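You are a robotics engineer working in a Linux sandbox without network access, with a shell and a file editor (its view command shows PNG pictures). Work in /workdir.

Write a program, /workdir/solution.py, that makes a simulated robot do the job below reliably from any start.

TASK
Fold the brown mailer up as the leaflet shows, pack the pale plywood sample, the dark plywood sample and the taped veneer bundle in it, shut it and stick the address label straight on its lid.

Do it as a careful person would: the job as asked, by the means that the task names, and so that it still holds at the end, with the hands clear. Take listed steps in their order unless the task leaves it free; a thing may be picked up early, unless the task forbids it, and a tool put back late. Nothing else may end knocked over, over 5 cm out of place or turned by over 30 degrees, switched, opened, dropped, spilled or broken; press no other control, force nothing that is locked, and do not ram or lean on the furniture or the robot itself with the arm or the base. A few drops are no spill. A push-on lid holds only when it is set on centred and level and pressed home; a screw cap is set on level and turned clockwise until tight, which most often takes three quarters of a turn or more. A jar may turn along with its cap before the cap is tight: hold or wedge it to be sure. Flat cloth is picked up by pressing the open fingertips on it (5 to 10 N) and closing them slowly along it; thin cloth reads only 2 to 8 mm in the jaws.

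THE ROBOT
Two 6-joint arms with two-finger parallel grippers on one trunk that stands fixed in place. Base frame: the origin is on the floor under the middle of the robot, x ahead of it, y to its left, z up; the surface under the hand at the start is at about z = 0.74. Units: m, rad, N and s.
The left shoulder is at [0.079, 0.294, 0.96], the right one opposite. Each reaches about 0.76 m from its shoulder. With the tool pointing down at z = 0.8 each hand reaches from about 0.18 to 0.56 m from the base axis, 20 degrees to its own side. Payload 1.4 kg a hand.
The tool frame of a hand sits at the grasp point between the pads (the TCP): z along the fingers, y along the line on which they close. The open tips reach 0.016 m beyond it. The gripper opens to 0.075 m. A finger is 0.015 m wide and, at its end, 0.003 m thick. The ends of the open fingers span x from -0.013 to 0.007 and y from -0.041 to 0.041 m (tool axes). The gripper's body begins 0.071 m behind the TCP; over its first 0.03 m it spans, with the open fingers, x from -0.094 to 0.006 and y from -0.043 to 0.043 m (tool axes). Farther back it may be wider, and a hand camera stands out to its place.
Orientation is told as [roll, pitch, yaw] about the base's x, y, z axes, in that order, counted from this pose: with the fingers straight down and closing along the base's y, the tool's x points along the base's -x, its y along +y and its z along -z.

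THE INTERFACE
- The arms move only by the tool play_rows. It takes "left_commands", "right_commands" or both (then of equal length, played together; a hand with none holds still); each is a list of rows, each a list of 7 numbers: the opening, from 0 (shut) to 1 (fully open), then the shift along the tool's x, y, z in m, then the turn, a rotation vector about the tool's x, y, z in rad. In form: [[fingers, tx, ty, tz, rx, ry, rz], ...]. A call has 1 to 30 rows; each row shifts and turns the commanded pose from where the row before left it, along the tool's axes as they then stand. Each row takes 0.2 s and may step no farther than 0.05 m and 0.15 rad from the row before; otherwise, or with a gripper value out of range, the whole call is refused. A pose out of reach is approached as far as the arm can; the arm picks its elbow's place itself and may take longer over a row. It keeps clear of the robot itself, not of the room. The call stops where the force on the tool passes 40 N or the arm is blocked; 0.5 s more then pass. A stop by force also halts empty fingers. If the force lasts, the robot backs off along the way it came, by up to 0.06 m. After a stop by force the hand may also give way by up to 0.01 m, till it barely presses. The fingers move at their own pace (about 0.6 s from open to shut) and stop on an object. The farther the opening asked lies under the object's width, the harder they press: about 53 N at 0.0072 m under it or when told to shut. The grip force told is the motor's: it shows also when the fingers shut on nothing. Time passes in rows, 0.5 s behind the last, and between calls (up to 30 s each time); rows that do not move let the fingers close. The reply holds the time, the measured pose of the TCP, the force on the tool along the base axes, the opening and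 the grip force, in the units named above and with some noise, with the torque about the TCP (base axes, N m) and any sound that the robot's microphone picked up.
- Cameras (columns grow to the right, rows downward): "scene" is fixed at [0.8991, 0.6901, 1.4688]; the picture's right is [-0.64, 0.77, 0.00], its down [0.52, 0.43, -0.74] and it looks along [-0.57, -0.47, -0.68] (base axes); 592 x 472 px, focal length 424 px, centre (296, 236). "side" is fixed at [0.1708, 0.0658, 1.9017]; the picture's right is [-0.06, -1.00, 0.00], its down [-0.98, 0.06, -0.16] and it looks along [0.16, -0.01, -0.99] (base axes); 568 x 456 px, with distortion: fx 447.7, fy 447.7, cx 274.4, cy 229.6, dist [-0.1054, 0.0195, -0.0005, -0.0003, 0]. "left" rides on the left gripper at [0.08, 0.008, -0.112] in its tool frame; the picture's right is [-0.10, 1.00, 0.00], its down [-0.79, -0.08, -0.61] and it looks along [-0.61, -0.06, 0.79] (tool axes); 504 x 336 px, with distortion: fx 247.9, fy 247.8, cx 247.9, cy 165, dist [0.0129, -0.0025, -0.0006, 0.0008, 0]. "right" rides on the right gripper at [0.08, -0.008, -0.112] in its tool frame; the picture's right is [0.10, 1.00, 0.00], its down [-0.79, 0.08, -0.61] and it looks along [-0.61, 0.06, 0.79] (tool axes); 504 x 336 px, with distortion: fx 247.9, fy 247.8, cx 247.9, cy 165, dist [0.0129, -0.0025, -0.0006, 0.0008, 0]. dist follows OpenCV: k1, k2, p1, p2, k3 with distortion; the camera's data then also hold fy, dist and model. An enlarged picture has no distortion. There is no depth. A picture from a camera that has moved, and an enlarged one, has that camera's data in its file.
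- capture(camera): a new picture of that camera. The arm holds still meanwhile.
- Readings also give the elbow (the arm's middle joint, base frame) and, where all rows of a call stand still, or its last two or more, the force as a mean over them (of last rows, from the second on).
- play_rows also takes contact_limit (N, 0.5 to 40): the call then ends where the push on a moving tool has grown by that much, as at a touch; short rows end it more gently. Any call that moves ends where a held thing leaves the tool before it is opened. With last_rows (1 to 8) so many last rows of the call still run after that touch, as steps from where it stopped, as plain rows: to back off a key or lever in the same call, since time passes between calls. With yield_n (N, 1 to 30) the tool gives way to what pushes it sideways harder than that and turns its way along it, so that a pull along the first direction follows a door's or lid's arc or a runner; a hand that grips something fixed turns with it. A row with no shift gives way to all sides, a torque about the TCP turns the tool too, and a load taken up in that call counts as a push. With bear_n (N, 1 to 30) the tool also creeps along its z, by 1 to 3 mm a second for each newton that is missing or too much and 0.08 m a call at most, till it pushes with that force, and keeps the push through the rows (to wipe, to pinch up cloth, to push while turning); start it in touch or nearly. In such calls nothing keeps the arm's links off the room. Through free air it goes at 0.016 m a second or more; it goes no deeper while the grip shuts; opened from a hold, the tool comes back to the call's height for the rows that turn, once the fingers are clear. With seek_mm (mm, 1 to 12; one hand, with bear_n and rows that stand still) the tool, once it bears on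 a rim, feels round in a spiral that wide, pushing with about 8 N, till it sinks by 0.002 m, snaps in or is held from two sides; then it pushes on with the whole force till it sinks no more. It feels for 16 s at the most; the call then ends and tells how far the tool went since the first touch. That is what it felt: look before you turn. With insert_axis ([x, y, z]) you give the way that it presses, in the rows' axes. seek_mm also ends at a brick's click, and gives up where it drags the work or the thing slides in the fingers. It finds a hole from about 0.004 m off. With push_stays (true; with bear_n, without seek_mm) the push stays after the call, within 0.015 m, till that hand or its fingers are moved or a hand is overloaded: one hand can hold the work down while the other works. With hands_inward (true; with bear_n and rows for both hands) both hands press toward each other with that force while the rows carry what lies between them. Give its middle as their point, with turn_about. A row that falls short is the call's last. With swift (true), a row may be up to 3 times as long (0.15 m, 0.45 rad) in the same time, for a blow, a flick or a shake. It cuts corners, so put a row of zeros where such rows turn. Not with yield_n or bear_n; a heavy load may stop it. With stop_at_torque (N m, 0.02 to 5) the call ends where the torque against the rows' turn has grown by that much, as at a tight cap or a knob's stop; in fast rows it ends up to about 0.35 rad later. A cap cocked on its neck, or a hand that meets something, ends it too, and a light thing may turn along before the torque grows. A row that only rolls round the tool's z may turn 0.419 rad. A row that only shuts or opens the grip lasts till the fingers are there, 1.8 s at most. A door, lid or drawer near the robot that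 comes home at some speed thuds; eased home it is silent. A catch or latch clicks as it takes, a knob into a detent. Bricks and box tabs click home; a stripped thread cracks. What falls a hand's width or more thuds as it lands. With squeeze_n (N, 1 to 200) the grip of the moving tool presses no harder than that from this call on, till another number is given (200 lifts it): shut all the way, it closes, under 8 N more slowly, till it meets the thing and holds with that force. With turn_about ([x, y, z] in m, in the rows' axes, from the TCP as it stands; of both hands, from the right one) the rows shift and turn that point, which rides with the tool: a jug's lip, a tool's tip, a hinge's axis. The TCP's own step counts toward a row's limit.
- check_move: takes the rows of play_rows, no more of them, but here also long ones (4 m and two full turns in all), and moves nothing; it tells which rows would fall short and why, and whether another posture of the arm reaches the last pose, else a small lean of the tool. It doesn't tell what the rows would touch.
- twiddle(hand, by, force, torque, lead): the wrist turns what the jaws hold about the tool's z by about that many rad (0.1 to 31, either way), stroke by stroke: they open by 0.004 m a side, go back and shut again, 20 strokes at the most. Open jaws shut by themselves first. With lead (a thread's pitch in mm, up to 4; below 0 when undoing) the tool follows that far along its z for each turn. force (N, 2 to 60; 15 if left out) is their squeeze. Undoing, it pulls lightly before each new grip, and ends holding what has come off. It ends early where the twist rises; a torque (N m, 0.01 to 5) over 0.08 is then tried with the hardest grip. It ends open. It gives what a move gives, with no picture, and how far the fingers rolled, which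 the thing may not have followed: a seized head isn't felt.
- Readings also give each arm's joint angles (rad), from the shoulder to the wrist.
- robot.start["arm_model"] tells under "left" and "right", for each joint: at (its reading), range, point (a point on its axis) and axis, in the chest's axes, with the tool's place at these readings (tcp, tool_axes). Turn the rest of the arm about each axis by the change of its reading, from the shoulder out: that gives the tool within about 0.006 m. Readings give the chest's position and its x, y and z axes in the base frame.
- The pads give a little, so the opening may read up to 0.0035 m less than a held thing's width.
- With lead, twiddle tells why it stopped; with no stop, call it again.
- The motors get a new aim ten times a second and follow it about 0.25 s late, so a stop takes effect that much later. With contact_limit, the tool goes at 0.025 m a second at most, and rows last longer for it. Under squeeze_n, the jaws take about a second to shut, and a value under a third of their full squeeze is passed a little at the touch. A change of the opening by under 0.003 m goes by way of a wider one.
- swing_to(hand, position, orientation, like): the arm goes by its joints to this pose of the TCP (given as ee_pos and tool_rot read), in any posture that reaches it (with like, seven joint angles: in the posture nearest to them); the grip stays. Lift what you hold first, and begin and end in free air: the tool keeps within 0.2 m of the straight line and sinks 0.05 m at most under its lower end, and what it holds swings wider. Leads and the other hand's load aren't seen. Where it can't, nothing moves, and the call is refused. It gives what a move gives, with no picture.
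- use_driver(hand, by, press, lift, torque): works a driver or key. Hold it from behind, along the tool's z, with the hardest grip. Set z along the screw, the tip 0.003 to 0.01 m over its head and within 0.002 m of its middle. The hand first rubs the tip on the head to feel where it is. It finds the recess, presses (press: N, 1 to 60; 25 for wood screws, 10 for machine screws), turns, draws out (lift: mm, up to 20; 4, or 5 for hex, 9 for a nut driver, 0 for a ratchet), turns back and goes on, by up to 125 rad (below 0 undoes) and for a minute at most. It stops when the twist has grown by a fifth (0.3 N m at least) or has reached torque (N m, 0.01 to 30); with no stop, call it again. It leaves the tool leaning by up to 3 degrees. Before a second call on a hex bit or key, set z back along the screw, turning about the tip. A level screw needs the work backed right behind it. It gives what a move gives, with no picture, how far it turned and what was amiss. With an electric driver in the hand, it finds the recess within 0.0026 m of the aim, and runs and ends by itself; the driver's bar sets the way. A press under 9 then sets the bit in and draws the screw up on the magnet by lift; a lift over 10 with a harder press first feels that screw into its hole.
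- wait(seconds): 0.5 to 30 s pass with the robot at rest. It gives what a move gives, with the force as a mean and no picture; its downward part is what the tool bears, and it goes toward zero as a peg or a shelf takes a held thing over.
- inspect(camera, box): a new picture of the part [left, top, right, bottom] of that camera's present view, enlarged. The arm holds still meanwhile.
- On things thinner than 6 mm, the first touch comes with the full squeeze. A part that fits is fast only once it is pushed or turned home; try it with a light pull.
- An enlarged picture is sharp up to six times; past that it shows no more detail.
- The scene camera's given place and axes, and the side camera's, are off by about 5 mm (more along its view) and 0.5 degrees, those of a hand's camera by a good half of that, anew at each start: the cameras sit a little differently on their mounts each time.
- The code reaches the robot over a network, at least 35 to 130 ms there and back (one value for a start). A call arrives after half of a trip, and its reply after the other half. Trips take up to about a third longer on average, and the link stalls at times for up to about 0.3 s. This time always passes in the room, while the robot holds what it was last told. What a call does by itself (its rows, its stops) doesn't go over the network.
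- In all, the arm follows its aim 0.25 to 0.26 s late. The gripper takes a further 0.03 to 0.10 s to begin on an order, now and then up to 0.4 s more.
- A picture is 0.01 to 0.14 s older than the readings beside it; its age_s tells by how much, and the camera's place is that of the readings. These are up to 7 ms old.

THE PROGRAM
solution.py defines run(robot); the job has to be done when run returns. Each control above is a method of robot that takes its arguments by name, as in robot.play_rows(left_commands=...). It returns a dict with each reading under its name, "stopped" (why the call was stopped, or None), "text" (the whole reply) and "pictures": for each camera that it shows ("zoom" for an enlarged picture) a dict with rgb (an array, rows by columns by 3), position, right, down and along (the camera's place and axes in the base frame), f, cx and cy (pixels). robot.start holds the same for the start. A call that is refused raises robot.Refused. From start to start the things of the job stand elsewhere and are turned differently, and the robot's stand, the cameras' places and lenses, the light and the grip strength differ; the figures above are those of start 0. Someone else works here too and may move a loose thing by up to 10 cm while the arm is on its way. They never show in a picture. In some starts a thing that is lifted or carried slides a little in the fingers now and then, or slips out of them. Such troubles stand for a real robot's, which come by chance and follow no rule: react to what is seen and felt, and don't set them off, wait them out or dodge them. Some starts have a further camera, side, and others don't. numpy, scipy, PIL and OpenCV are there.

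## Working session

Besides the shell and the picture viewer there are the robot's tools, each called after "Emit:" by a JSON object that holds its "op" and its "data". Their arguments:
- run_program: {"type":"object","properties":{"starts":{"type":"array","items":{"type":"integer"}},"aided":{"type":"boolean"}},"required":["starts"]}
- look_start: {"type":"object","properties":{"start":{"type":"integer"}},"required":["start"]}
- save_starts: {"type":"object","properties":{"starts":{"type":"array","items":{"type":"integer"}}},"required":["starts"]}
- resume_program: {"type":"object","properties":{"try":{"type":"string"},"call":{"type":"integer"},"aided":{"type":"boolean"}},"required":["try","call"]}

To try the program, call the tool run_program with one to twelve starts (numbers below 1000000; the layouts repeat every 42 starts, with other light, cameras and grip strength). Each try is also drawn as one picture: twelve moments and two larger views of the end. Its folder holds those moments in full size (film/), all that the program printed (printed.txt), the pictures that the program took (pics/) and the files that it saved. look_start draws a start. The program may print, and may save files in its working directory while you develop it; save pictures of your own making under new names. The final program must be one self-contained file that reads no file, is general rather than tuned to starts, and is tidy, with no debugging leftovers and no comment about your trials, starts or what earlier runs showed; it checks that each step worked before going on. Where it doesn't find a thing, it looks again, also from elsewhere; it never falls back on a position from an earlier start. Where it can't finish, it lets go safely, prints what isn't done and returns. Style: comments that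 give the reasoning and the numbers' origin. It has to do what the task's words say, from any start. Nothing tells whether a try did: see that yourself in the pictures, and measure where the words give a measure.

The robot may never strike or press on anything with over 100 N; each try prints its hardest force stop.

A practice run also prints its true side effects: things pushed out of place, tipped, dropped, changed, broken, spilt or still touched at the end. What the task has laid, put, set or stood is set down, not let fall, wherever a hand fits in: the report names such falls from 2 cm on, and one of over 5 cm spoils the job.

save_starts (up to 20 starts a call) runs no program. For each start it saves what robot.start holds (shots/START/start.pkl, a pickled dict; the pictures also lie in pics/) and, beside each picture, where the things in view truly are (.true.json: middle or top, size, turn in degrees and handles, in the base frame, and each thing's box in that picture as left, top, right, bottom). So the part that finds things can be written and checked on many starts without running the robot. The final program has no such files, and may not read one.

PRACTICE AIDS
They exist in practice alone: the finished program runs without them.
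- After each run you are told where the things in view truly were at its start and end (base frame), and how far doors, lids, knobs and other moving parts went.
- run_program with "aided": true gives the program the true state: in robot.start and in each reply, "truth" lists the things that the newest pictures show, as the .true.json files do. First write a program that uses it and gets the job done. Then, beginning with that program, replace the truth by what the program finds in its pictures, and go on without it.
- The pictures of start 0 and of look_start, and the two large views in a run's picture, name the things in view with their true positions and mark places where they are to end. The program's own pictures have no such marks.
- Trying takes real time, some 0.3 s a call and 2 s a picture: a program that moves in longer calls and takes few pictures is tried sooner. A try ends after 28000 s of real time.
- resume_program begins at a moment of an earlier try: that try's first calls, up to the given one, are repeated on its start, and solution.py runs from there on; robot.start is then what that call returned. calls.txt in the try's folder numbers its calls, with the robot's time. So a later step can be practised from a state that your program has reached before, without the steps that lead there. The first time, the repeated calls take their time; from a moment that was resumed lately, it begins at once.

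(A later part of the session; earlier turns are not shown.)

```bash
cd /workdir; cat src/lib.py src/geo.py
```

```text
import numpy as np, cv2, time, copy, pickle, os, re
from scipy.spatial.transform import Rotation as Rot
np.set_printoptions(precision=1,suppress=True,linewidth=200)
A=np.array; rad=np.radians; deg=np.degrees; norm=np.linalg.norm
START=int((os.path.basename(os.getcwd())+'start0').split('start')[1]); VAR=START//42
LOG=open('log.txt','w'); REC=open('rec.pkl','wb')
def log(*a): print(*a,file=LOG,flush=True)
def unit(v): v=A(v,float); return v/norm(v)
def expm(v): return cv2.Rodrigues(A(v,float))[0]
def logm(R): return Rot.from_matrix(R).as_rotvec()
def rot(ax,d): return expm(unit(ax)*rad(d))
def frame(z,x):
    z=unit(z); x=unit(A(x,float)-z*(z@A(x,float))); return np.stack([x,np.cross(z,x),z],1)
def dirv(tilt,az): return A([np.sin(rad(tilt))*np.cos(rad(az)),np.sin(rad(tilt))*np.sin(rad(az)),-np.cos(rad(tilt))])
def aim(tilt,az,roll=0):
    """tool pointing toward az, tilt from straight down; roll 0 has the camera underneath/behind, +90 on the left of the pointing way"""
    return frame(dirv(tilt,az),dirv(tilt-90,az))@rot(Z,roll)
X,Y,Z=np.eye(3)
TIP=A([2.,0,15]); KJ=A([80,80,80,10,10,10.]); DEAD=rad([.24,.68,.42,.3,.4,.4]); TABLE=740.; GIVE=A([.001,.001,.0008,.006,.006,.006])
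LIM=A([[-2.583,3.019],[-1.536,2.059],[.035,3.054],[-1.536,1.536],[.035,3.107],[-2.059,2.059]])
LEFT,RIGHT=-1,1; NAME={LEFT:'left',RIGHT:'right'}
L1,L2,L3,KINK,WRIST=264.,252.3,73.5,.2405,A([44.,0,167.])
class Short(Exception): pass
class Stopped(Short): pass
def fk(h,q):
    """place and axes of the tool, and a point on each joint's axis and that axis, for joint angles q[...,6]"""
    q1,q2,q3,q4,q5,q6=np.moveaxis(q[...,None],-2,0); sin,cos=np.sin,np.cos
    er=X*cos(h*q1)+Y*sin(h*q1); et=Y*cos(h*q1)-X*sin(h*q1); d=lambda a:er*sin(a)+Z*cos(a); ph=q2+q3+q4
    p0=A([60,-300*h,960.])+0*er; p1=p0+20*er; p2=p1+L1*d(q2); p3=p2+L2*d(q2+q3-KINK); w=p3+L3*d(ph)
    x=d(ph+np.pi/2); y=et*sin(q5)-h*d(ph)*cos(q5); z=h*et*cos(q5)+d(ph)*sin(q5)
    R=np.stack([x*cos(q6)+h*y*sin(q6),y*cos(q6)-h*x*sin(q6),z],-1)
    return w+R@WRIST,R,np.stack([p0,p1,p2,p3,w,w],-2),np.stack([h*Z+0*er,et,et,et,h*x,h*z],-2)
def ik(h,p,R):
    """joint angles for poses p[...,3], R[...,3,3] and the least distance to a joint's end (below 0: out of reach)"""
    w=p-R@WRIST-[60,-300*h,960]; az=np.arctan2(w[...,1],w[...,0]); er=np.stack([np.cos(az),np.sin(az),0*az],-1); et=np.cross(Z,er)
    dot=lambda a,b:(a*b).sum(-1); x,z=R[...,0],R[...,2]
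    be=np.arcsin(np.clip(dot(z,et),-1,1)); ph=np.arctan2(dot(z,er),z[...,2])%(2*np.pi)
    n=-er*np.cos(ph)[...,None]+Z*np.sin(ph)[...,None]; ro=np.arctan2(dot(x,np.cross(n,z)),-dot(x,n))
    r=dot(w,er)-20-L3*np.sin(ph); u=w[...,2]-L3*np.cos(ph); c=(r*r+u*u-L1*L1-L2*L2)/(2*L1*L2); e=np.arccos(np.clip(c,-1,1))
    q2=np.arctan2(r,u)-np.arctan2(L2*np.sin(e),L1+L2*np.cos(e)); q=np.stack([h*az,q2,e+KINK,ph-q2-e-KINK,np.pi/2-h*be,h*ro],-1)
    return q,np.minimum(np.minimum(q-LIM[:,0],LIM[:,1]-q).min(-1),2*(.97-c))
class G:
    """goal of a hand: tool point pt at p with axes R (box frame), opening g in mm, pressing with F"""
    def __init__(s,p,R,g=0,F=(0,0,0),pt=TIP): s.p=A(p,float); s.R=R; s.g=g; s.F=A(F,float); s.pt=A(pt,float)
    def but(s,**k):
        d=dict(p=s.p,R=s.R,g=s.g,F=s.F,pt=s.pt); d.update(k); return G(**d)
    def by(s,*d,**k): return s.but(p=s.p+A(d),**k)
    def side(s,h):
        if h==RIGHT: return s
        m=A([-1,1,1]); t=A([1,-1,1]); return G(s.p*m,m[:,None]*s.R*t,s.g,s.F*m,s.pt*t)
def mount(h): return frame([-.609,h*.0597,.791],[h*.0975,.9952,0]),A([80,-8.*h,-111.6])
def weight(O,W,hand):
    """torque of the arm's own weight about each joint, N m"""
    c=A([O[0],(O[1]+O[2])/2,(O[2]+O[3])/2,O[4],O[4],hand]); m=A([0,1.2,1,.5,0,.9])*.00981
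    M=np.cumsum(m[::-1])[::-1]; lever=np.cumsum((c*m[:,None])[::-1],0)[::-1]-O*M[:,None]
    return lever[:,0]*W[:,1]-lever[:,1]*W[:,0]
# spread of the hidden errors: joint zeros, joint give per N m, joint play, link lengths, base tilt, base shift, camera turn, camera shift
SPREAD=np.r_[rad([2,1.5,1.5,2.5,1.5,4]),0,.001,.001,.005,.005,0,rad([.06]*6),[2]*5,rad([.5,.5]),12,12,4,rad([.25]*3),3,3,3]
USUAL=np.r_[[0]*6,0,.0009,.0005,.005,.005,0,rad([-.13,-.04,-.01,0,-.07,-.04]),[0]*16]
def true_pose(h,q,play,cal):
    p,R,O,W=fk(h,q); p,R,O,W=fk(h,q+cal[:6]+cal[6:12]*weight(O,W,p+R@[-44,0,-90.])+cal[12:18]*play/DEAD)
    d=O[1:5]-O[:4]; p=p+cal[18:22]@(d/norm(d,axis=1)[:,None])+cal[22]*W[1]; Q=expm([cal[23],cal[24],0])
    return O[0]+Q@(p-O[0])+cal[25:28],Q@R
def true_camera(h,q,play,cal):
    p,R=true_pose(h,q,play,cal); Rm,pm=mount(h); return R@expm(cal[28:31])@Rm,p+R@(pm+cal[31:34])
class Arm:
    def __init__(s,h,start): s.h=h; s.cal=USUAL.copy(); s.doubt=np.eye(len(USUAL)); s.read(start); s.g=s.opening; s.rest(); s.astray=False
    def pose(s,q): return true_pose(s.h,q,s.play,s.cal)
    def solve(s,p,R,q):
        """joint readings that truly put the tool at p, R; q is a posture near by"""
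        for _ in range(2):
            pt,Rt=s.pose(q); pn,Rn,_,_=fk(s.h,q); q,m=ik(s.h,p+pn-pt,R@Rt.T@Rn)
        return q,m
    def read(s,l):
        n=NAME[s.h]; s.qm=np.delete(A(l[n+'_joint angles']),2); s.opening=l[n+'_opening']*1000; s.force=A(l[n+'_force']); s.grip=l[n+'_grasp_force']
    def rest(s): s.q=s.qm.copy(); s.qc=s.qm.copy(); s.F=np.zeros(3); s.play=np.zeros(6); s.bend=np.zeros(6); s.trim=np.zeros(6); s.pt=TIP
    def state(s): return {k:getattr(s,k) for k in('q','qc','F','play','bend','trim','pt','g','cal')}
class Rig:
    def __init__(s,robot):
        s.r=robot; s.last=robot.start; s.arm={h:Arm(h,robot.start) for h in NAME}; s.th={}; s.ang={}; s.handle=None; s.nz=0; s.clicks=0
        s.cams=dict(robot.start['pictures'])
        if CMD:
            for h in NAME: s.arm[h].__dict__.update(CMD[h])
            s.th,s.ang=CMD['th'],CMD['ang']; s.set(*CMD['box'])
        s.truth()
    def truth(s):
        for t in s.last.get('truth',[]):
            s.th[t['name']]=t
            if 'now' in t: s.ang[''.join(w[0] for w in t['name'].split()[2:])]=t['now']
    def box(s):
        m=s.th['brown mailer']; s.set(m['centre'][0]*1000,m['centre'][1]*1000,m['yaw']); s.blocks={}; s.things={}
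        for n,t in s.th.items():
            c=A(t['centre'])*1000 if 'centre' in t else 0
            if n=='address label':
                s.things['label']=(*c[:2],t['yaw']); s.feeder=getattr(s,'feeder',None) or Block([*(c+38*rot(Z,t['yaw'])@Y)[:2],777],t['yaw'],[60,59,38]); s.blocks['feeder']=s.feeder
            elif 'sample' in n or 'bundle' in n: k=n.split()[0]; s.things[k]=(*c[:2],t['yaw']); s.blocks[k]=Block(c,t['yaw'],A(t['size'])*500)
    def set(s,x,y,yaw): s.c=A([x,y,TABLE]); s.yaw=yaw; s.M=rot(Z,yaw)
    def into(s,g,pose):
        """a goal given in the frame of a thing at this pose, in the mailer's frame"""
        M=s.M.T@rot(Z,pose[2]); return g.but(p=s.M.T@([*pose[:2],TABLE]-s.c)+M@g.p,R=M@g.R,F=M@g.F)
    def world(s,x,y,yaw): return (*(s.c+s.M@[x,y,0])[:2],s.yaw+yaw)
    def at(s,h,pt=TIP):
        p,R=s.arm[h].pose(s.arm[h].qm-s.arm[h].bend); return s.M.T@(p+R@pt-s.c)
    def axes(s,h): return s.M.T@s.arm[h].pose(s.arm[h].qm-s.arm[h].bend)[1]
    def goal(s,h,pt=TIP):
        a=s.arm[h]; p,R=a.pose(a.q); return G(s.M.T@(p+R@pt-s.c),s.M.T@R,a.g,s.M.T@a.F,pt)
    def need(s,h):
        """the further force that would bring the tool point to its goal"""
        a=s.arm[h]; p,R,O,W=fk(h,a.q); J=np.cross(W,p+R@a.pt-O); C=J.T@(J/KJ[:,None])/1000+1.5*np.eye(3)
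        return s.M.T@np.linalg.solve(C,s.M@(s.goal(h,a.pt).p-s.at(h,a.pt)))
    def go(s,T,v=40,tag='',hold=0,w=0.12,rows=1,tries=1,**k):
        T={h:(g if isinstance(g,list) else [g]) for h,g in T.items()}
        seq={h:[] for h in T}; cur={h:s.arm[h].state() for h in T}
        for i in range(max(map(len,T.values()))):
            n=rows; leg={}
            for h,gs in T.items():
                g=gs[min(i,len(gs)-1)]; c=cur[h]; p,R=s.arm[h].pose(c['q']); p=p+R@g.pt
                dp=s.c+s.M@g.p-p; dr=logm(R.T@s.M@g.R); dF=s.M@g.F-c['F']; leg[h]=(g,p,R,dp,dr,dF,c['F'],c['g'],c['pt'])
                n=max(n,int(np.ceil(max(norm(dp)/v,norm(dr)/w,norm(dF)/5)-1e-3)))
            for h,(g,p,R,dp,dr,dF,F0,g0,pt0) in leg.items():
                for j in range(1,n+1):
                    u=j/n; c=cur[h]; Q=R@expm(dr*u); P=p+dp*u; q,m=s.arm[h].solve(P-Q@g.pt,Q,c['q'])
                    if m<-.03: raise Short(f'{tag} {h} ik {deg(m):.0f} leg {i} {deg(q).round()}')
                    pn,Rn,O,W=fk(h,q); F=F0+dF*u; play=np.clip(c['play']+2*(q-c['q']),-DEAD,DEAD)
                    J=np.cross(W,pn+Rn@(pt0+(g.pt-pt0)*u)-O); tau=J@F/1000; tau*=min(1,92/(norm(tau*(1/KJ+GIVE)@J)+1e-6))
                    qc=np.clip(q+play+c['trim']+tau*(1/KJ+GIVE),LIM[:,0]+.01,LIM[:,1]-.01)
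                    cur[h]=dict(q=q,bend=tau*GIVE,trim=c['trim'],qc=qc,F=F,play=play,pt=g.pt,g=g0+(g.g-g0)*u); seq[h].append(cur[h])
        for h in seq: seq[h]+=[seq[h][-1]]*hold
        others={h:s.goal(h,a.pt) for h,a in s.arm.items() if h not in T and a.F.any()}
        try: s.play(seq,tag,**k)
        except Stopped:
            tries+=.75*('left the tool' in s.last['text'])
            if tries<1: raise
            if others: s.go(others,tries=.9)
            left={h:g[int(np.argmin([norm(e.p-s.at(h,e.pt)) for e in g])):] for h,g in T.items()}; s.go(left,v=v*.7,tag=tag,hold=hold,w=w,tries=tries-1,**k)
    def exact(s,h,g,within=1.2,**k):
        """goes to a goal in free air and takes out what the joints' friction leaves"""
        s.go({h:g},**k); a=s.arm[h]
        for _ in range(4):
            if max(norm(s.at(h,pt)-s.goal(h,pt).p) for pt in(TIP+Y*a.g/2,TIP-Y*a.g/2))<within: break
            e=np.clip(a.q-a.qm,-.02,.02); s.play({h:[dict(a.state(),trim=a.trim+e,qc=a.qc+e)]},'')
    def grip(s,h,g,hold=1,**k):
        a=s.arm[h]; s.go({h:s.goal(h,a.pt).but(g=g)},hold=hold,**k)
    def joints(s,Q,g=None,tag=''):
        seq={}
        for h,way in Q.items():
            a=s.arm[h]; q0,play=a.q,a.play; seq[h]=[]
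            for q in np.atleast_2d(way):
                play=np.clip(play+2*(q-q0),-DEAD,DEAD); n=int(np.ceil(np.abs(q-q0).max()/.1))
                seq[h]+=[dict(q=v,qc=v+play,F=np.zeros(3),play=play,bend=np.zeros(6),trim=np.zeros(6),pt=TIP,g=a.g if g is None else g) for v in np.linspace(q0,q,n+1)[1:]]; q0=q
        n=max(map(len,seq.values()))
        if n: s.play({h:v+v[-1:]*(n-len(v)) for h,v in seq.items() if v},tag)
    def anchor(s,h):
        """rows are relative; after one that fell short, a swing to the present pose makes the commanded pose known again"""
        a=s.arm[h]; p,R,_,_=fk(h,a.qc); before=a.qm-a.qc
        try: s.last={**s.last,**s.r.swing_to(hand=NAME[h],position=list(p/1000),orientation=list(Rot.from_matrix(R@np.diag([-1,1,-1])).as_euler('xyz')),like=list(np.insert(a.qc,2,0)))}
        except s.r.Refused as e: a.astray=True; return log('anchor refused',e)
        a.read(s.last); a.astray=False; log('anchor',s.last['t'],deg(before),deg(a.qm-a.qc),s.last['stopped'] or '')
    def balls(s,h): a=s.arm[h]; return balls(h,a.q+a.cal[:6],a.g)+a.cal[25:28].astype(np.float32)
    def play(s,seq,tag,**k):
        T=seq; h=list(T)[0]
        steps=[]; first=prev={h:s.arm[h].state() for h in T}
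        for i in range(len(seq[h])):
            ends={h:(fk(h,prev[h]['qc']),fk(h,seq[h][i]['qc'])) for h in T}
            n=int(np.ceil(max(max(norm(b[0]-a[0])/48,norm(logm(a[1].T@b[1]))/.145,1e-3) for a,b in ends.values())))
            for j in range(1,n+1): steps.append({h:dict(seq[h][i],qc=prev[h]['qc']+(seq[h][i]['qc']-prev[h]['qc'])*j/n) for h in T})
            prev={h:seq[h][i] for h in T}
        for i in range(0,len(steps),30):
            kw={NAME[h]+'_commands':[] for h in T}
            for st in steps[i:i+30]:
                for h,c in st.items():
                    a=s.arm[h]; p,R,_,_=fk(h,a.qc); p1,R1,_,_=fk(h,c['qc']); a.__dict__.update(c)
                    kw[NAME[h]+'_commands'].append([float(np.clip(c['g']/75,0,1)),*(R.T@(p1-p)/1000),*logm(R.T@R1)])
            s.last=s.r.play_rows(**kw,**k); s.truth()
            for a in s.arm.values(): a.read(s.last)
            extra=[l for l in s.last['text'].split('\n') if len(l)>100 or not l.startswith(('t:','left_','right_','chest','left joints','right joints','stops so far'))]
            if extra: log('   !!',' | '.join(extra)[:400])
            reset=any('commanded pose is now' in l for l in extra)
            text=s.last['text']; s.clicks+='click' in text
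            if reset:
                for h in s.arm: s.arm[h].rest(); s.anchor(h)
                s.last['text']=text
            pickle.dump((tag,{**{h:a.state() for h,a in s.arm.items()},'th':s.th,'ang':s.ang,'box':(*s.c[:2],s.yaw)},{a:b for a,b in s.last.items() if a!='pictures'}),REC); REC.flush()
            if reset: s.show(tag,T); log('   q',deg(s.arm[h].qm).round()); raise Stopped('stopped')
            short=re.findall(r'(left|right) hand out of reach.*?row (\d+).*?short by ([\d.]+) m',s.last['text'])
            if short:
                k=i+min(int(row) for _,row,_ in short)-1
                for h in T:
                    a=s.arm[h]; a.__dict__.update(steps[k]); before=steps[k-1][h] if k else first[h]; lack=max([float(m)*1000 for n,_,m in short if n==NAME[h]],default=0)
                    a.qc=a.qc+(before['qc']-a.qc)*min(1,lack/(norm(fk(h,a.qc)[0]-fk(h,before['qc'])[0])+1e-6)); a.astray=a.astray or lack>0
                s.show(tag,T)
                if not all(norm(s.arm[h].F)>3 for h in T): raise Short('short')
                return
        if tag: s.show(tag,T)
    def follow(s,h,goals,cap=5,tags=None,**k):
        dF=np.zeros(3)
        for i,g in enumerate(goals):
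            s.go({h:g.but(F=g.F+dF)},tag=f'{tags}{i}' if tags else '',**k); dF=dF+.7*s.need(h); dF*=min(1,cap/norm(dF))
    def show(s,tag='',T=(LEFT,RIGHT)):
        o=f"{tag} {s.last['t']}"; f=lambda v:' '.join(f'{x:.0f}' for x in v)
        for h in T:
            a=s.arm[h]; t=s.at(h,a.pt)
            o+=f" {NAME[h][0].upper()}[{f(t)}] d[{f(t-s.goal(h,a.pt).p)}] F[{f(s.M.T@a.force)}]"+(f" o{a.opening:.0f}" if a.opening>.5 else '')
        if 'brown mailer' in s.th:
            m=s.th['brown mailer']; t=f" box[{f(s.M.T@(A(m['centre'])*1000-s.c))}]{m['yaw']-s.yaw:.0f}/{m['tilt']}".replace('-0','0')
            if t!=getattr(s,'bt',''): o+=t
            s.bt=t
        old=getattr(s,'shown',{}); log(o.replace('-0','0'),' '.join(f'{k}={v:.0f}' for k,v in sorted(s.ang.items()) if abs(v-old.get(k,0))>1.9))
        s.shown={k:(v if abs(v-old.get(k,0))>1.9 else old.get(k,0)) for k,v in s.ang.items()}
    def zoom(s,cam,p=(0,0,30),w=400):
        if cam not in s.cams or cam in NAME.values(): s.cams.update(s.r.capture(camera=cam)['pictures'])
        s.nz+=1
        c=s.cams[cam]; d=(s.c+s.M@A(p,float))/1000-c['position']; z=d@c['along']; u=A([c['cx'],c['cy']])+c['f']*A([d@c['right'],d@c['down']])/z
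        h=w/1000*c['f']/z/2; H,Wd=c['rgb'].shape[:2]
        s.last={**s.last,**s.r.inspect(camera=cam,box=[max(0,int(u[0]-h)),max(0,int(u[1]-h*.8)),min(Wd,int(u[0]+h)),min(H,int(u[1]+h*.8))])}; s.truth()
# ---- blank model (mm, box frame; origin on the table under the middle of the base) ----
def _mirror(half): return half+[(-x,y) for x,y in half[::-1]]
def _arc(cx,cy,r,a,b,n=4): return [(cx+r*np.cos(t),cy+r*np.sin(t)) for t in rad(np.linspace(a,b,n))]
PANELS={
 'base':(None,None,None,_mirror([(103.3,-61.5),(103.3,61.5)])),
 'fw':('base',(0,-61.5),(0,-1),_mirror([(0,-114.6),(7.8,-117.8),(11,-125.6),(101.2,-125.6),(101.2,-61.5)])[:-1]),
 'bw':('base',(0,61.5),(0,1),_mirror([(101.2,61.5),(101.2,124.3)])),
 'l':('bw',(0,124.3),(0,1),_mirror([(93.4,124.3),(93.4,244.2)])),
 'tf':('l',(0,244.2),(0,1),_mirror([(88.2,244.2)]+_arc(65.2,280.2,23,0,90))),
}
for _n,_s in (('r',1),('l',-1)):
    _m=lambda P,t=1:[(_s*x,t*y) for x,y in P]
    _ear=[(100,66),(154.6,66),(158.6,70),(158.6,107.6),(133.4,121.2),(100,123.6)]
    PANELS[_n+'fe']=('fw',(_s*100,0),(_s,0),_m(_ear,-1))
    PANELS[_n+'be']=('bw',(_s*100,0),(_s,0),_m(_ear))
    PANELS[_n+'ow']=('base',(_s*103.3,0),(_s,0),_m([(103.3,-63.2),(166.3,-63.2),(166.3,63.2),(103.3,63.2)]))
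    PANELS[_n+'wt']=(_n+'ow',(_s*166.3,0),(_s,0),_m([(166.3,-59),(173.1,-59),(173.1,59),(166.3,59)]))
    PANELS[_n+'iw']=(_n+'wt',(_s*173.1,0),(_s,0),_m([(173.1,-58.8),(235.8,-56.2),(235.8,56.2),(173.1,58.8)]))
    PANELS[_n+'lw']=('l',(_s*92,0),(_s,0),_m([(92,238.8),(147,220),(147,178.8),(132.6,155.6),(120.6,140.8),(110.6,133.6),(100.6,129.6),(92,128.4)]))
def fold(ang):
    """rotation and shift that take each flat panel's points to where they are at these crease angles"""
    T={}
    for n,(par,at,out,_) in PANELS.items():
        if par is None: T[n]=(np.eye(3),np.zeros(3)); continue
        h=A([at[0],at[1],1.5]); R=rot([out[1],-out[0],0],ang.get(n,0)); Rp,tp=T[par]
        T[n]=(Rp@R,Rp@(h-R@h)+tp)
    return T
def on(ang,n,x,y,z=1.5): R,t=fold(ang)[n]; return R@A([x,y,z])+t
```

```bash
cd /workdir; cat src/ops.py src/x11.py
```

```text
STIFF={'fw':.45,'bw':.5,'l':.45,'tf':.43,'fe':.145,'be':.145,'ow':.3,'wt':.3,'iw':.3,'lw':.27}
def stiffness(n): return STIFF.get(n) or STIFF[n[1:]]
def moment(n,th,rest): return 1000*stiffness(n)*rad(max(0,min(th-rest,.36*th+10)))
def sprung(th): return max(0,min(.6*th,.75*(th-18)))
def bent(ang,**k): return dict(ang,**k)
class Hinge:
    """the crease of panel n, abreast of its point x, y"""
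    def __init__(s,ang,n,x,y):
        parent,at,out,_=PANELS[n]; R,t=fold(ang)[parent]; s.r=(A([x,y])-at)@out; s.name=n; s.x,s.y=x,y
        s.c=R@[*(A([x,y])-s.r*A(out)),1.5]+t; s.e=R@[*out,0]; s.n=R[:,2]
    def out(s,th): return s.e*np.cos(rad(th))+s.n*np.sin(rad(th))
    def at(s,th,r,off): return s.c+r*s.out(th)-(off+1.5)*s.out(th+90)
    def polar(s,p,off):
        a,b=(p-s.c)@s.e,(p-s.c)@s.n; r=np.hypot(a,b); return (deg(np.arctan2(b,a)+np.arcsin(min(1,(off+1.5)/r)))+90)%360-90,r
def between(x,xs,Rs):
    u=np.interp(x,xs,range(len(xs))); i=min(int(u),len(xs)-2); return Rs[i]@expm((u-i)*logm(Rs[i].T@Rs[i+1]))
def grab(b,h,way,N=12):
    """takes the front wall from above, sets it upright and leans on it"""
    g=wall_grip(way,b.ang,28); travel(b,h,g.but(p=g.p-55*g.R[:,2]),28); b.go({h:g},v=14); b.grip(h,0,hold=3,squeeze_n=50); b.show('grab',[h])
    b.go({h:[g.but(g=0,F=-6*Z),wall_grip(way,UP[way[0]],0,N)]},v=8,w=.06,tag='handle'); b.handle=way
def hold(b,h,g,N=19):
    if hasattr(g,'way'): return grab(b,h,g.way)
    travel(b,h,g.but(p=g.p-45*g.R[:,2]),g.g); b.go({h:g.by(0,0,10)}); b.go({h:g.by(0,0,0)},v=6); b.go({h:g.but(F=-N*Z)},tag='hold')
def unhold(b,h,far=45):
    if b.handle:
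        g=wall_grip(b.handle,UP[b.handle[0]],28); b.handle=None; b.go({h:g.but(g=0,F=-3*Z)}); b.go({h:g},rows=4,squeeze_n=200); return b.go({h:g.but(p=g.p-55*g.R[:,2])},v=20)
    g=b.goal(h).but(F=0*Z); b.go({h:[g,g.but(p=g.p-far*g.R[:,2])]})
def park(b,*hands):
    for h in hands or sorted(NAME,key=lambda h:-b.at(h)[2]):
        travel(b,h,WATCH,75)
        if b.arm[h].astray or np.abs(b.arm[h].qm-b.arm[h].q).max()>.02: b.anchor(h)
def sweep(b,h,p,Rs,offs,rest,step,most):
    """carries the finger round the crease. The arm is soft, so it leans on with most of the crease's force, and adds what its lag shows to be missing"""
    H=p.H; aimed=None; th=p.ths[0]; extra=0; along=lambda a,v:np.interp(a,p.ths,v)
    for i in range(24):
        th,r=H.polar(b.at(h),along(th+step/2,offs))
        if th>p.ths[-1]-2: break
        if aimed is not None:
            lag=aimed-th
            if extra>=most and lag>.8*asked: break
            extra=np.clip(extra+.02*most*(lag-1)*r/50,-.3*most,most)
        aimed=min(th+step,p.ths[-1]+2); asked=aimed-th; mid=(th+2*aimed)/3; want=along(aimed,p.radii)
        F=(.75*moment(H.name,aimed,rest)/want+extra)*(H.out(mid+90)-H.out(mid)*np.tan(rad(12*np.clip((r-want)/5+1,0,1.6))))
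        b.go({h:G(H.at(aimed,r+np.clip(want-r,-5,3),along(aimed,offs))+along(aimed,p.shifts)*p.axis,between(aimed,p.ths,Rs),0,F)},v=8,tag=f'{H.name}{th:.0f}r{r:.0f}x{extra:.0f}')
    return th
class Push:
    """a fold by one finger tip: the way in, the sweep from first to goal with the tip at the panel's points spot(angle), and the way back out"""
    def __init__(s,b,n,spot,first,goal,enter,leave,also=(),along=lambda th:{}):
        s.H=Hinge(b.ang,n,*spot(first)); s.k=len(enter); s.ths=np.linspace(first,goal,int((goal-first)/24)+2); s.axis=np.cross(s.H.e,s.H.n)
        hinges=[Hinge(b.ang,n,*spot(th)) for th in s.ths]; s.radii=[e.r for e in hinges]; s.shifts=[(e.c-s.H.c)@s.axis for e in hinges]
        s.after=bent(b.ang,**{n:max(sprung(goal),b.ang[n]) if goal>100 else goal-6}); back=np.linspace(goal,s.after[n],4)[1:]
        at=lambda th,gap,where:Contact(n,*where,bent(b.ang,**{n:th},**along(th)),gap,also,most=np.interp(th,[60,110],[30,13]) if also else 13)
        s.stages=enter+[at(th,0,spot(th)) for th in s.ths]+[at(th,gap,spot(goal)) for th,gap in zip(back,(1,2,10))]+leave(s.after)
def plan_push(b,pushes,near):
    best=(np.inf,)
    for p in pushes: best=team(b,p.stages,near and(lambda P:near(P,p)),best)
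    if len(best)==1: return None
    return *best,[p for p in pushes if p.stages is best[3]][0]
def pause(b,seconds):
    while seconds>0: b.last={**b.last,**b.r.wait(seconds=min(30,seconds))}; seconds-=30
    b.truth()
def push(b,pushes,near,step=11,most=7,dwell=0,more=0):
    plan=plan_push(b,pushes,near)
    if not plan: raise Short('no plan')
    cost,h,g,stages,goals,p=plan; n=p.H.name; rest=b.ang[n]; j=p.k+len(p.ths); log('plan',n,round(cost,1),NAME[h],p.H.x,'hold',g.p,g.R[:,2].round(1),g.g)
    travel(b,h,goals[0],0); hold(b,-h,g)
    for s,e in zip(stages[1:p.k+1],goals[1:]):
        if e.p[2]<9 and not isinstance(s,Contact): b.exact(h,e,1.5,v=15,tag='in')
        else: b.go({h:e.but(F=.6*s.n*moment(n,s.ang[n],rest)/norm(e.p-p.H.c)) if isinstance(s,Contact) else e},v=10 if isinstance(s,Contact) else 20,tag='in')
    sweep(b,h,p,[e.R for e in goals[p.k:j]],[s.off(e.R[None])[0] for s,e in zip(stages[p.k:j],goals[p.k:])],rest,step,most)
    if more:
        e=b.goal(h).but(p=b.at(h)); N=norm(e.F); b.go({h:e.but(F=-(N+2)*Z+.2*e.F*[1,1,0])},tag='down'); unhold(b,-h,110); park(b,-h); b.show('alone')
        for k in range(2,more+1,2): b.go({h:e.but(p=b.at(h),F=-(N+2+k)*Z)},tag='more')
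    b.zoom('scene',p.H.c,400); pause(b,dwell); b.show('top'); F=b.goal(h).F
    b.go({h:[e.but(F=u*norm(F)*s.n) for e,s,u in zip(goals[j:j+3],stages[j:],(.35,.12,0))]},v=9,tag='out'); b.go({h:goals[j+3:]},v=25)
    if not more: unhold(b,-h)
def front_pushes(b,goal=140):
    r=b.ang['fw']; a=bent(b.ang,fw=max(r,14)); out=[]
    for x in(45,-45):
        enter=[Stage([x,-142,60],b.ang),Stage([x,-138,8],b.ang),Stage([x,-119,6.5+max(0,r-20)*.6],a,{'fw':12})] if r<40 else [Stage([x,-135,80],b.ang),Contact('fw',x,-108,b.ang,14)]
        out.append(Push(b,'fw',lambda th:(x,np.interp(th,[32,70,100,140],[-114,-108,-108,-114])),max(r+8,32) if r<40 else r,goal,enter,lambda e:[Stage([x,-105,100],e)]))
    return out
def back_pushes(b,goal=140,x=80,give=.5):
    r=b.ang['bw']; out=[]
    for s,n in((1,'r'),(-1,'l')):
        lid=('l',n+'lw',n+'be'); P=lambda ang,x,y,z:on(ang,'bw',s*x,y,z); soft={k:60 for k in('bw',*lid)}; a=bent(b.ang,bw=max(r,44))
        enter=[Stage(P(b.ang,200,160,30),b.ang),Stage(P(b.ang,165,150,-14),b.ang),Stage(P(b.ang,125,140,-22),b.ang,soft),Stage(P(a,98,126,-24),a,soft)]
        out.append(Push(b,'bw',lambda th:(s*x,116),max(r,58) if r<50 else r,goal,enter,lambda e:[Stage(P(e,130,136,-22),e,soft),Stage(P(e,190,140,-20),e)],lid,lambda th:{'l':min(b.ang['l'],-give*max(0,th-110))}))
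    return out
def ear_pushes(b,n,goal=150):
    """the finger slides down the ear as it folds it, which draws the wall in; a level finger would push the wall back out"""
    s=1 if n[0]=='r' else -1; k=1 if n[1]=='b' else -1; r=b.ang[n]; out=[]
    for y in((80,) if k>0 else(88,98)):
        H=Hinge(b.ang,n,s*150,k*y); clear=lambda e:Stage(H.at(e[n],H.r+12,28)+45*Z,e)
        out.append(Push(b,n,lambda th:(s*150,k*np.interp(th,[70,goal],[y,75])),r,goal,[clear(b.ang),Contact(n,s*150,k*y,b.ang,16)],lambda e:[clear(e)]))
    return out
def near_hinge(P,p):
    d=P-p.H.c; return (np.abs(d@np.cross(p.H.e,p.H.n))/50)**2+norm(d[:,:2],axis=1)/40
def ear_pose(way,t,o,y,F=0):
    s,k,cam,beta=way; out=k*Y; R0=frame(-Z*np.cos(rad(beta))-cam*X*np.sin(rad(beta)),cam*X)
    return G([s*126,k*y,2.7+5*np.sin(rad(beta))],rot(k*X,t)@R0,o,-F*Z,TIP-Y*np.sign(R0[:,1]@out)*(o/2+1.2))
def ear_stages(b,n,top):
    k=1 if n=='bw' else -1; rest=b.ang[n]; t0=max(-2.4,rest-20); ways=[(s,k,cam,beta) for s in(1,-1) for cam in(1,-1) for beta in(20,26,32,38)]; like=A([((w[3]-28)/12)**2 for w in ways])
    touch={e+p:45 for e in'rl' for p in(n[0]+'e','ow','lw')}; stages=[Posed([ear_pose(w,t0,70,58).by(0,0,45+rest*.6) for w in ways],b.ang,touch,like)]
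    return ways,stages+[Posed([ear_pose(w,t,o,y) for w in ways],bent(b.ang,**{n:max(rest,t+rest-max(t0,0))}),touch) for t,o,y in[(t0,70,58)]+[(t,55,63) for t in np.linspace(t0,top,5)[1:]]]
def plan_ear(b,n):
    best=(np.inf,)
    for top in(60,50,40):
        ways,stages=ear_stages(b,n,top); k=ways[0][1]; plan=team(b,stages,lambda P:norm((P-[0,k*30,0])[:,:2],axis=1)/60)
        if plan[0]+(60-top)/4<best[0]: best=plan[0]+(60-top)/4,plan[1],plan[2],ways[stages[0].goals.index(plan[4][0])],top
        if best[0]<(70-top)/4+2: break
    return best
def take_ear(b,h,way,rest,top):
    """pinches an ear up off the table, clamps it edge to edge and tilts it, and its wall with it, to top"""
    a=b.arm[h]; P=lambda *e:ear_pose(way,*e); up=rot(way[1]*X,rest)@Z
    for i in range(10):
        t=(-2.4,-3.4,-1.4)[i%3] if rest<5 else rest-4
        b.go({h:P(t,69,58).by(*12*up)}); b.exact(h,P(t,69,57).by(0,0,4),v=5); b.go({h:P(t,69,57,6)},rows=2)
        b.go({h:P(t,60,58,8)},rows=2,squeeze_n=10); b.go({h:P(t,62,58,8).but(g=52)},tag='shut'); t+=7
        b.go({h:P(t,a.opening,121-a.opening,8).but(g=50)},w=.035,tag='tilt'); b.go({h:P(t,55,64.6,5).but(g=43)},rows=3,hold=1,squeeze_n=35,tag='clamp')
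        for goal in np.linspace(t,top,int((top-t)/15)+2)[1:]:
            if a.opening<49: break
            b.go({h:P(goal,55,64.6-goal/20,5).but(g=43).by(0,0,goal/40)},w=.05,tag='tilt'); t=goal
        log('EAR',i,a.opening)
        if a.opening>49: return
        drop_ear(b,h,way,t,20)
    raise Short('ear slips')
def drop_ear(b,h,way,t,far=55):
    e=ear_pose(way,t,62,63).by(0,0,1.5); b.go({h:e},squeeze_n=200,tag='open'); b.go({h:e.but(p=e.p-20*e.R[:,2])},v=8,tag='off'); b.go({h:e.but(p=e.p-far*e.R[:,2])})
def raise_by_ear(b,n,dwell=20):
    plan=plan_ear(b,n)
    if len(plan)==1: raise Short('no ear')
    cost,h,g,way,top=plan; log('plan ear',n,round(cost,1),NAME[h],way,top,'hold',g.p,g.R[:,2].round(1),g.g); rest=b.ang[n]
    travel(b,h,ear_pose(way,0,70,58).by(0,0,45+rest*.6),70); hold(b,-h,g); take_ear(b,h,way,rest,top); pause(b,dwell); t=.55*top-3
    b.go({h:ear_pose(way,t,55,63,2).but(g=43).by(0,0,1.5)},w=.07,tag='back'); drop_ear(b,h,way,t); unhold(b,-h)
def slide_path(b,pose): return np.linspace([*b.c[:2],b.yaw],pose,int(max(norm(b.c[:2]-pose[:2])/25,abs(pose[2]-b.yaw)/6))+2)
def plan_haul(b,pose):
    P=slide_path(b,pose); best=(np.inf,)
    for n in('bw','fw'):
        if b.ang[n]>40: continue
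        ways,stages=ear_stages(b,n,max(12,b.ang[n]+10)); last=stages[-1]; ang=last.ang
        for h in NAME:
            cost=lambda b,s:rate(b,h,A([g.p+g.R@(TIP-g.pt) for g in s.goals]),A([g.R for g in s.goals]),s.opening,s.ang,s.touch)
            c=stages[0].like+np.max([cost(b,s)[2] for s in stages],0)
            if c.min()>=best[0]: continue
            qs,_,cs=zip(*[cost(moved(b,p),last) for p in P[np.linspace(0,len(P)-1,5).astype(int)]])
            c=c+np.max([*cs,cost(moved(b,pose),stages[0])[2]],0)+np.where(np.abs(np.diff(qs,axis=0)).max((0,2))>1.5,np.inf,0)
            if c.min()<best[0]: best=c.min(),h,ways[c.argmin()],b.ang[n]
    return best
def haul(b,*pose):
    """slides the flat blank to a new pose by one of its ears"""
    plan=plan_haul(b,pose)
    if len(plan)==1: raise Short('no haul')
    cost,h,way,rest=plan; top=max(12,rest+10); log('plan haul',round(cost,1),NAME[h],way); travel(b,h,ear_pose(way,0,70,58).by(0,0,45+rest*.6),70); take_ear(b,h,way,rest,top)
    g=ear_pose(way,top-4,55,64).but(g=43).by(0,0,4); b.go({h:[b.into(g,p) for p in slide_path(b,pose)]},v=15,w=.07,tag='haul'); b.set(*pose); drop_ear(b,h,way,top-8); b.box()
def moved(b,pose): c=copy.copy(b); c.set(*pose); return c
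RAISE=((15,4,4,45,55,1.2),(35,6,6,45,55,1.5),(60,7,6,45,55,1.7),(80,7,6,45,55,2),(90,8,7,45,55,2.5))
ROLL=((90,28,12,42,55,3),(90,52,13,38,48,3.5),(90,74,13,35,40,4),(90,90,15,33,32,5),(90,90,35,35,22,4.5),(90,90,55,39,12,4),(90,89,72,43,4,3.5),(90,78,93,45,0,3.5),(90,74,104,45,0,3))
class Flap:
    """stages of a hand at side flap n. The inner finger pushes the inner wall at r from its crease, and the outer finger comes to back the outer wall"""
    def __init__(s,b,n,handle='fw'):
        s.n=n; s.s=1 if n=='r' else -1; s.ways=[(beta,cam,y) for beta in(0,10,20,30,40) for cam in(-1,1) for y in(0,-12,-22)]; s.stages=[]; s.now=bent(b.ang,**UP[handle])
    def add(s,x,z,t,o,ang,F=(0,0)):
        goals=[]
        for beta,cam,y in s.ways:
            R=rot(Y,s.s*t)@rot(X,beta)@frame(-Z,cam*Y); goals.append(G([s.s*x,y,z],R,o,[s.s*F[0],0,F[1]],TIP-Y*np.sign(s.s*R[0,1])*o/2))
        s.stages.append(Posed(goals,ang,{s.n+k:70 for k in('ow','wt','iw','fe','be')},A([(beta/30)**2+abs(y+10)/24 for beta,_,y in s.ways])/10))
    def push(s,ow,wt,iw,r,t,f,gap=0):
        ang=bent(s.now,**{s.n+k:a for k,a in zip(('ow','wt','iw'),(ow,wt,iw))}); R,t0=fold(ang)[s.n+'iw']; x,_,z=(R@[s.s*(173.1+r),0,-1.5-gap]+t0)*[s.s,1,1]
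        s.add(x,z,t,(ow>85)*np.clip((105-x)/np.cos(rad(t)),0,75),ang,f*(R[:,2]*[s.s,1,1])[::2])
def raise_flap(b,n,lift=34):
    """the mailer is lifted by its front wall, so that a finger gets under the flat flap"""
    f=Flap(b,n); x,_,z=on(f.now,n+'iw',f.s*235.8,0,0)*[f.s,1,1]; z=max(6.5,z-20)
    for e in((x+30,z+45,50),(x+20,z+2,55),(x-14,z,55)): f.add(*e,0,f.now)
    for e in RAISE[:3]: f.push(*e)
    f.push(28,3,3,45,55,0); f.push(28,3,3,90,55,0,8); plan=team(b,f.stages,None)
    if len(plan)==1: raise Short('no plan')
    cost,h,g,_,goals=plan; log('plan raise',n,round(cost,1),NAME[h],'hold',g.way)
    travel(b,h,goals[0],0); hold(b,-h,g); b.go({-h:[g,g.by(0,0,lift)]},v=8,tag='lift')
    b.go({h:goals[1]},v=15); b.go({h:goals[2]},v=6,tag='under'); b.go({-h:[g,g.but(F=-13*Z)],h:goals[3]},v=6,tag='lower')
    b.go({h:goals[4:6]},v=10,tag='raise'); b.go({h:goals[6:]},v=15,tag='out'); unhold(b,-h)
def roll_stages(b,n,handle,dr=0):
    f=Flap(b,n,handle); ow,wt,iw=(b.ang[n+k] for k in('ow','wt','iw')); f.push(ow,wt,iw,90,55,0,15); f.push(ow,wt,iw,45,55,0,15)
    for e in RAISE:
        if e[0]>ow: f.push(*e)
    for e in ROLL: f.push(*e[:3],e[3]+dr*(e[2]<60),*e[4:])
    ang=f.stages[-1].ang; f.add(94,20,0,14,ang); f.add(88,85,0,24,ang); f.add(97.5,80,0,0,ang)
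    return f.stages
def roll(b,n,dr=0,dwell=8,squeeze=10):
    other='rl'[n=='r']; handle='fw' if b.ang[other+'ow']>80 else other+'be'; stages=roll_stages(b,n,handle,dr); plan=team(b,stages,handle); s=1 if n=='r' else -1; state=lambda tag:log(tag,b.clicks-clicks,[b.ang[n+k] for k in('ow','wt','iw')],b.ang['bw'])
    if len(plan)==1: raise Short('no plan')
    cost,h,g,_,goals=plan; log('plan roll',n,round(cost,1),NAME[h],goals[-1].p,goals[-1].R[:,2],goals[-1].R[:,0],'hold',g.way); clicks=b.clicks
    travel(b,h,goals[0],0); hold(b,-h,g); b.go({h:goals[1]},v=15,squeeze_n=squeeze); dF=0*Z; path=goals[2:-3]
    for i,e in enumerate(path,len(ROLL)-len(path)):
        for k in range(1+2*(i>1)):
            b.go({h:e.but(F=e.F+dF)},v=8,w=.07,tag=f'roll{i}'); free=[i<5,1,1]; need=b.need(h)*free; dF=dF*free+.6*need; dF*=min(1,6/(norm(dF)+1e-6))
            if norm(need)<1.5: break
        if i==3: pause(b,dwell); state('DWELT')
    shut,up,over=goals[-3:]; b.go({h:shut.but(g=0)},rows=3,hold=4); b.show('shut'); state('SHUT'); b.zoom('scene',(0,0,40),330)
    b.go({h:[shut.by(0,y,-z,g=0,F=-.9*squeeze*Z) for y,z in((8,2),(-8,4),(0,6))]},v=4,tag='slide'); pause(b,4); state('SLID')
    b.go({h:shut.but(p=b.at(h,shut.pt))}); b.grip(h,24,squeeze_n=200); state('OPEN'); b.go({h:up},v=20,tag='up'); b.truth()
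    if b.ang[n+'ow']>80:
        b.exact(h,over); b.go({h:over.by(0,0,-13)},v=5); b.go({h:over.by(0,0,-14,F=-22*Z)},tag='press'); pause(b,5); b.zoom('scene',(0,0,40),330); state('PRESSED'); b.go({h:[over.by(0,0,-13),over.by(0,0,15)]})
    unhold(b,-h); state('ROLLED')
def carry(b,x,y,yaw):
    """one hand takes the front wall from above and slides the mailer to a new pose"""
    P=slide_path(b,(x,y,yaw)); Rw,t=fold(b.ang)['fw']; up=-Rw[:,1]; touch={'fw':60}
    goals=[G(Rw@[u,-103,1.5]+t,rot(Rw[:,2],beta)@frame(-up,cam*X),26) for u in(30,-30) for beta in range(-40,41,10) for cam in(1,-1)]; best=(np.inf,)
    for h in NAME:
        p=A([g.p for g in goals]); R=A([g.R for g in goals]); c=rate(b,h,p+45*up,R,26,b.ang,touch)[2]+np.abs(R[:,:,2]@X)
        c=c+np.max([rate(moved(b,pose),h,p,R,26,b.ang,touch)[2] for pose in P[np.linspace(0,len(P)-1,5).astype(int)]],0)
        if c.min()<best[0]: best=c.min(),h,goals[c.argmin()]
    if len(best)==1: raise Short('no carry')
    c,h,g=best; log('carry',c,h,g.p,g.R[:,2]); travel(b,h,g.by(*50*up),g.g); b.go({h:g},v=12); b.grip(h,0,hold=3,squeeze_n=30); b.show('held')
    path=[G((moved(b,pose).c+rot(Z,pose[2])@g.p-b.c)@b.M,b.M.T@rot(Z,pose[2])@g.R) for pose in P]; b.go({h:path},v=15,w=.07,tag='carry')
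    b.grip(h,g.g,squeeze_n=200); e=path[-1].but(g=g.g); b.go({h:e.by(*50*(e.R@g.R.T@up))},v=20,tag='up'); b.box()
def cheapest(b,h,ways,like,touch):
    """ways[k][i] is the goal of way k at moment i; gives the cost of each way"""
    cost=A(like,float)
    for goals,t in zip(zip(*ways),touch): cost=cost+rate(b,h,A([g.p+g.R@(TIP-g.pt) for g in goals]),A([g.R for g in goals]),goals[0].g,b.ang,t)[2]
    return cost
def transfer(b,n,places,z=0):
    """takes sample n across its width and sets it down at the best of these places (pose and cost), z above the table"""
    grips=[(G([u,0,4+5*abs(np.sin(rad(beta)))],rot(Y,beta)@frame(-Z,cam*X),72),(beta/30)**2+abs(u)/15) for beta in range(-45,46,9) for cam in(1,-1) for u in(0,-14,14)]
    ways=[]; like=[]
    for g,c in grips:
        for pose,k in places:
            for turn in(0,180):
                take=b.into(g,b.things[n]); put=b.into(g,(*pose[:2],pose[2]+turn)).by(0,0,z,g=56)
                ways.append([take,take.by(0,0,50),take.by(0,0,95),put.by(0,0,95-z),put.by(0,0,35),put]); like.append(c+k)
    cost,h,way=min(((c.min(),h,ways[c.argmin()]) for h in NAME for c in[cheapest(b,h,ways,like,[{n:40,'table':15}]*3+[{n:40,'table':15,'base':15}]*3)]),key=lambda e:e[0])
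    if cost==np.inf: raise Short('no transfer')
    take,above,high,over,_,put=way; log('transfer',n,round(cost,1),NAME[h],take.p,take.R[:,2],put.p); travel(b,h,above,72); b.go({h:take},v=15,tag='at')
    b.grip(h,40,hold=3,squeeze_n=30); b.show('held'); b.go({h:high.but(g=40)},v=25); del b.blocks[n]; travel(b,h,over,load=58)
    b.go({h:put.by(0,0,25,g=40)},v=25); b.go({h:put.but(g=40,F=-2*Z)},v=6,tag='down'); b.grip(h,58,squeeze_n=200); b.go({h:over.but(g=58)},v=25,tag='up')
def label_grips():
    return [(G([0,-32,0],rot(Z,az)@aim(tilt,90,roll),36),((tilt-65)/15)**2+(az/25)**2) for tilt in(45,55,65,75,85) for az in(0,-20,20,-40,40) for roll in(90,-90)]
def take_label(b,place,z):
    ways=[]; like=[]
    for g,c in label_grips():
        take=b.into(g,b.things['label']).by(0,0,75); put=b.into(g,place).by(0,0,z+3,g=0); back=-take.R[:,2]*[1,1,0]
        ways.append([take.by(*35*back),take,take.by(*30*back+50*Z,g=0),put.by(0,0,50),put]); like.append(c)
    c=cheapest(b,RIGHT,ways,like,[{'feeder':20}]*3+[{'base':20,'l':20}]*2); log('label',c.min(),ways[c.argmin()][1].R[:,2])
    if c.min()==np.inf: raise Short('no label')
    return ways[c.argmin()]
def leeway(b,pose):
    """the least gap between the mailer and the things on the table at this pose, and on the way there"""
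    T=fold(b.ang); P=np.vstack([EDGE_AT[EDGE_PANEL==i][::2]@R.T+t for i,(R,t) in enumerate(T.values())])
    gaps=[min(k.away(P@rot(Z,p[2]).T+[*p[:2],TABLE]).min() for k in b.blocks.values()) for p in slide_path(b,pose)]
    return gaps[-1],min(gaps[1:])-min(gaps[0],15)
def places(b,best,spread):
    """poses for the mailer, the better ones first"""
    found=[]
    for d in[A([x,y,a]) for x in(0,-30,30,-60) for y in(0,40,80,120,-40) for a in(0,10,-10,20)]:
        gap,way=leeway(b,best+d)
        if gap>12 and way>-3: found.append((((d/spread)**2).sum()+(max(0,60-gap)/25)**2,tuple(best+d)))
    return [p for _,p in sorted(found)]
LK=open('looks.pkl','wb')
def retreat(b):
    for h in NAME:
        if norm(b.at(h)[:2])<260 and b.at(h)[2]<260:
            g=b.goal(h).but(p=b.at(h),F=0*Z); b.go({h:g.but(g=min(75,b.arm[h].opening+14*(b.arm[h].opening>1)))},squeeze_n=200); g=b.goal(h); b.go({h:g.but(p=g.p-70*g.R[:,2])},v=20)
    b.handle=None; park(b)
def look(b):
    cams=[c for c in('side','scene','left','right') if c in b.cams or c=='scene']; seen=set()
    for c in cams: b.zoom(c,(0,10,70),560); seen|={t['name'] for t in b.last.get('truth',[])}
    b.box(); log('ANG',b.last['t'],{k:round(v) for k,v in b.ang.items() if abs(v)>2})
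    pickle.dump(dict(t=b.last['t'],nz=b.nz,cams=cams,th=b.th,ang=b.ang,seen=seen,arm={h:dict(a.state(),qm=a.qm) for h,a in b.arm.items()}),LK); LK.flush()
def until(b,done,step,tries=3):
    for i in range(tries):
        if done and done(b.ang): return
        try: step(i); park(b); ok=True
        except Short as e: log('RETRY',e); retreat(b); ok=False
        look(b)
        if ok and not done: return
    if not(done and done(b.ang)): raise Short('gave up')
def first(b,options,*a,**k):
    for pushes in options:
        try: return push(b,pushes,near_hinge,*a,**k)
        except Short as e:
            if str(e)!='no plan': raise
    raise Short('no plan')
def clear_away(b):
    for n in('pale','dark','taped'):
        x,y,_=b.things[n]
        if abs(y)<400 and x<600 or abs(y)<300:
            spots=[A([u,v*np.sign(y),750]) for u in range(350,561,35) for v in range(450,581,32)]
            places=[((*p[:2],yaw),abs(p[0]-400)/100+abs(abs(p[1])-490)/100) for p in spots if all(k.away(p)>72 for m,k in b.blocks.items() if m!=n) for yaw in(0,60,120)]
            transfer(b,n,sorted(places,key=lambda e:e[1])[:18]); park(b); b.zoom('scene',(0,0,0),1500); b.box()
def upheld(b): c=copy.copy(b); c.ang=bent(b.ang,fw=UPRIGHT); return c
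def run(robot):
    b=Rig(robot); goals=(150,146,142)
    try:
        survey(b); park(b); look(b); clear_away(b); until(b,None,lambda i:haul(b,*places(b,A([440,10,-115]),[30,80,12])[0]))
        for n in('fw','bw'): until(b,lambda a:a[n]>14+8*(n=='bw'),lambda i:raise_by_ear(b,n,10))
        until(b,lambda a:a['bw']>60,lambda i:first(b,(back_pushes(b,g) for g in(130,126,121)),most=9,dwell=15))
        until(b,lambda a:a['fw']>66,lambda i:first(b,(front_pushes(b,g) for g in goals),most=9,dwell=10))
        until(b,None,lambda i:carry(b,*places(b,A([425,0,-90]),[30,60,10])[0]))
        for n in('rbe','rfe','lbe','lfe'): until(b,lambda a:a[n]>70,lambda i:push(b,ear_pushes(upheld(b),n,136),None,22,3,dwell=10))
        for n in'rl': until(b,lambda a:a[n+'ow']>15,lambda i:raise_flap(b,n))
        for n in'rl': until(b,None,lambda i:roll(b,n,(0,-12)[VAR%2],8,10 if n=='r' else 20),1)
        if min(b.ang['row'],b.ang['low'])<80: raise Short('not rolled')
        until(b,None,lambda i:carry(b,410,0,-90))
        for n in('rlw','llw'): until(b,lambda a:a[n]>65,lambda i:push(b,wing_pushes(b,n),None,16,4,dwell=12))
        pack(b)
        until(b,lambda a:a['tf']>42,lambda i:twist(b,'tf',tuck_ways(),[[{'tf':g,'l':-8},{'l':0,'tf':.6*g-3}] for g in(95,88,80)],press=3))
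        until(b,None,lambda i:close(b)); pause(b,20); look(b)
        stick(b); park(b); look(b)
    except Short as e: log('FAIL',e); look(b)
```

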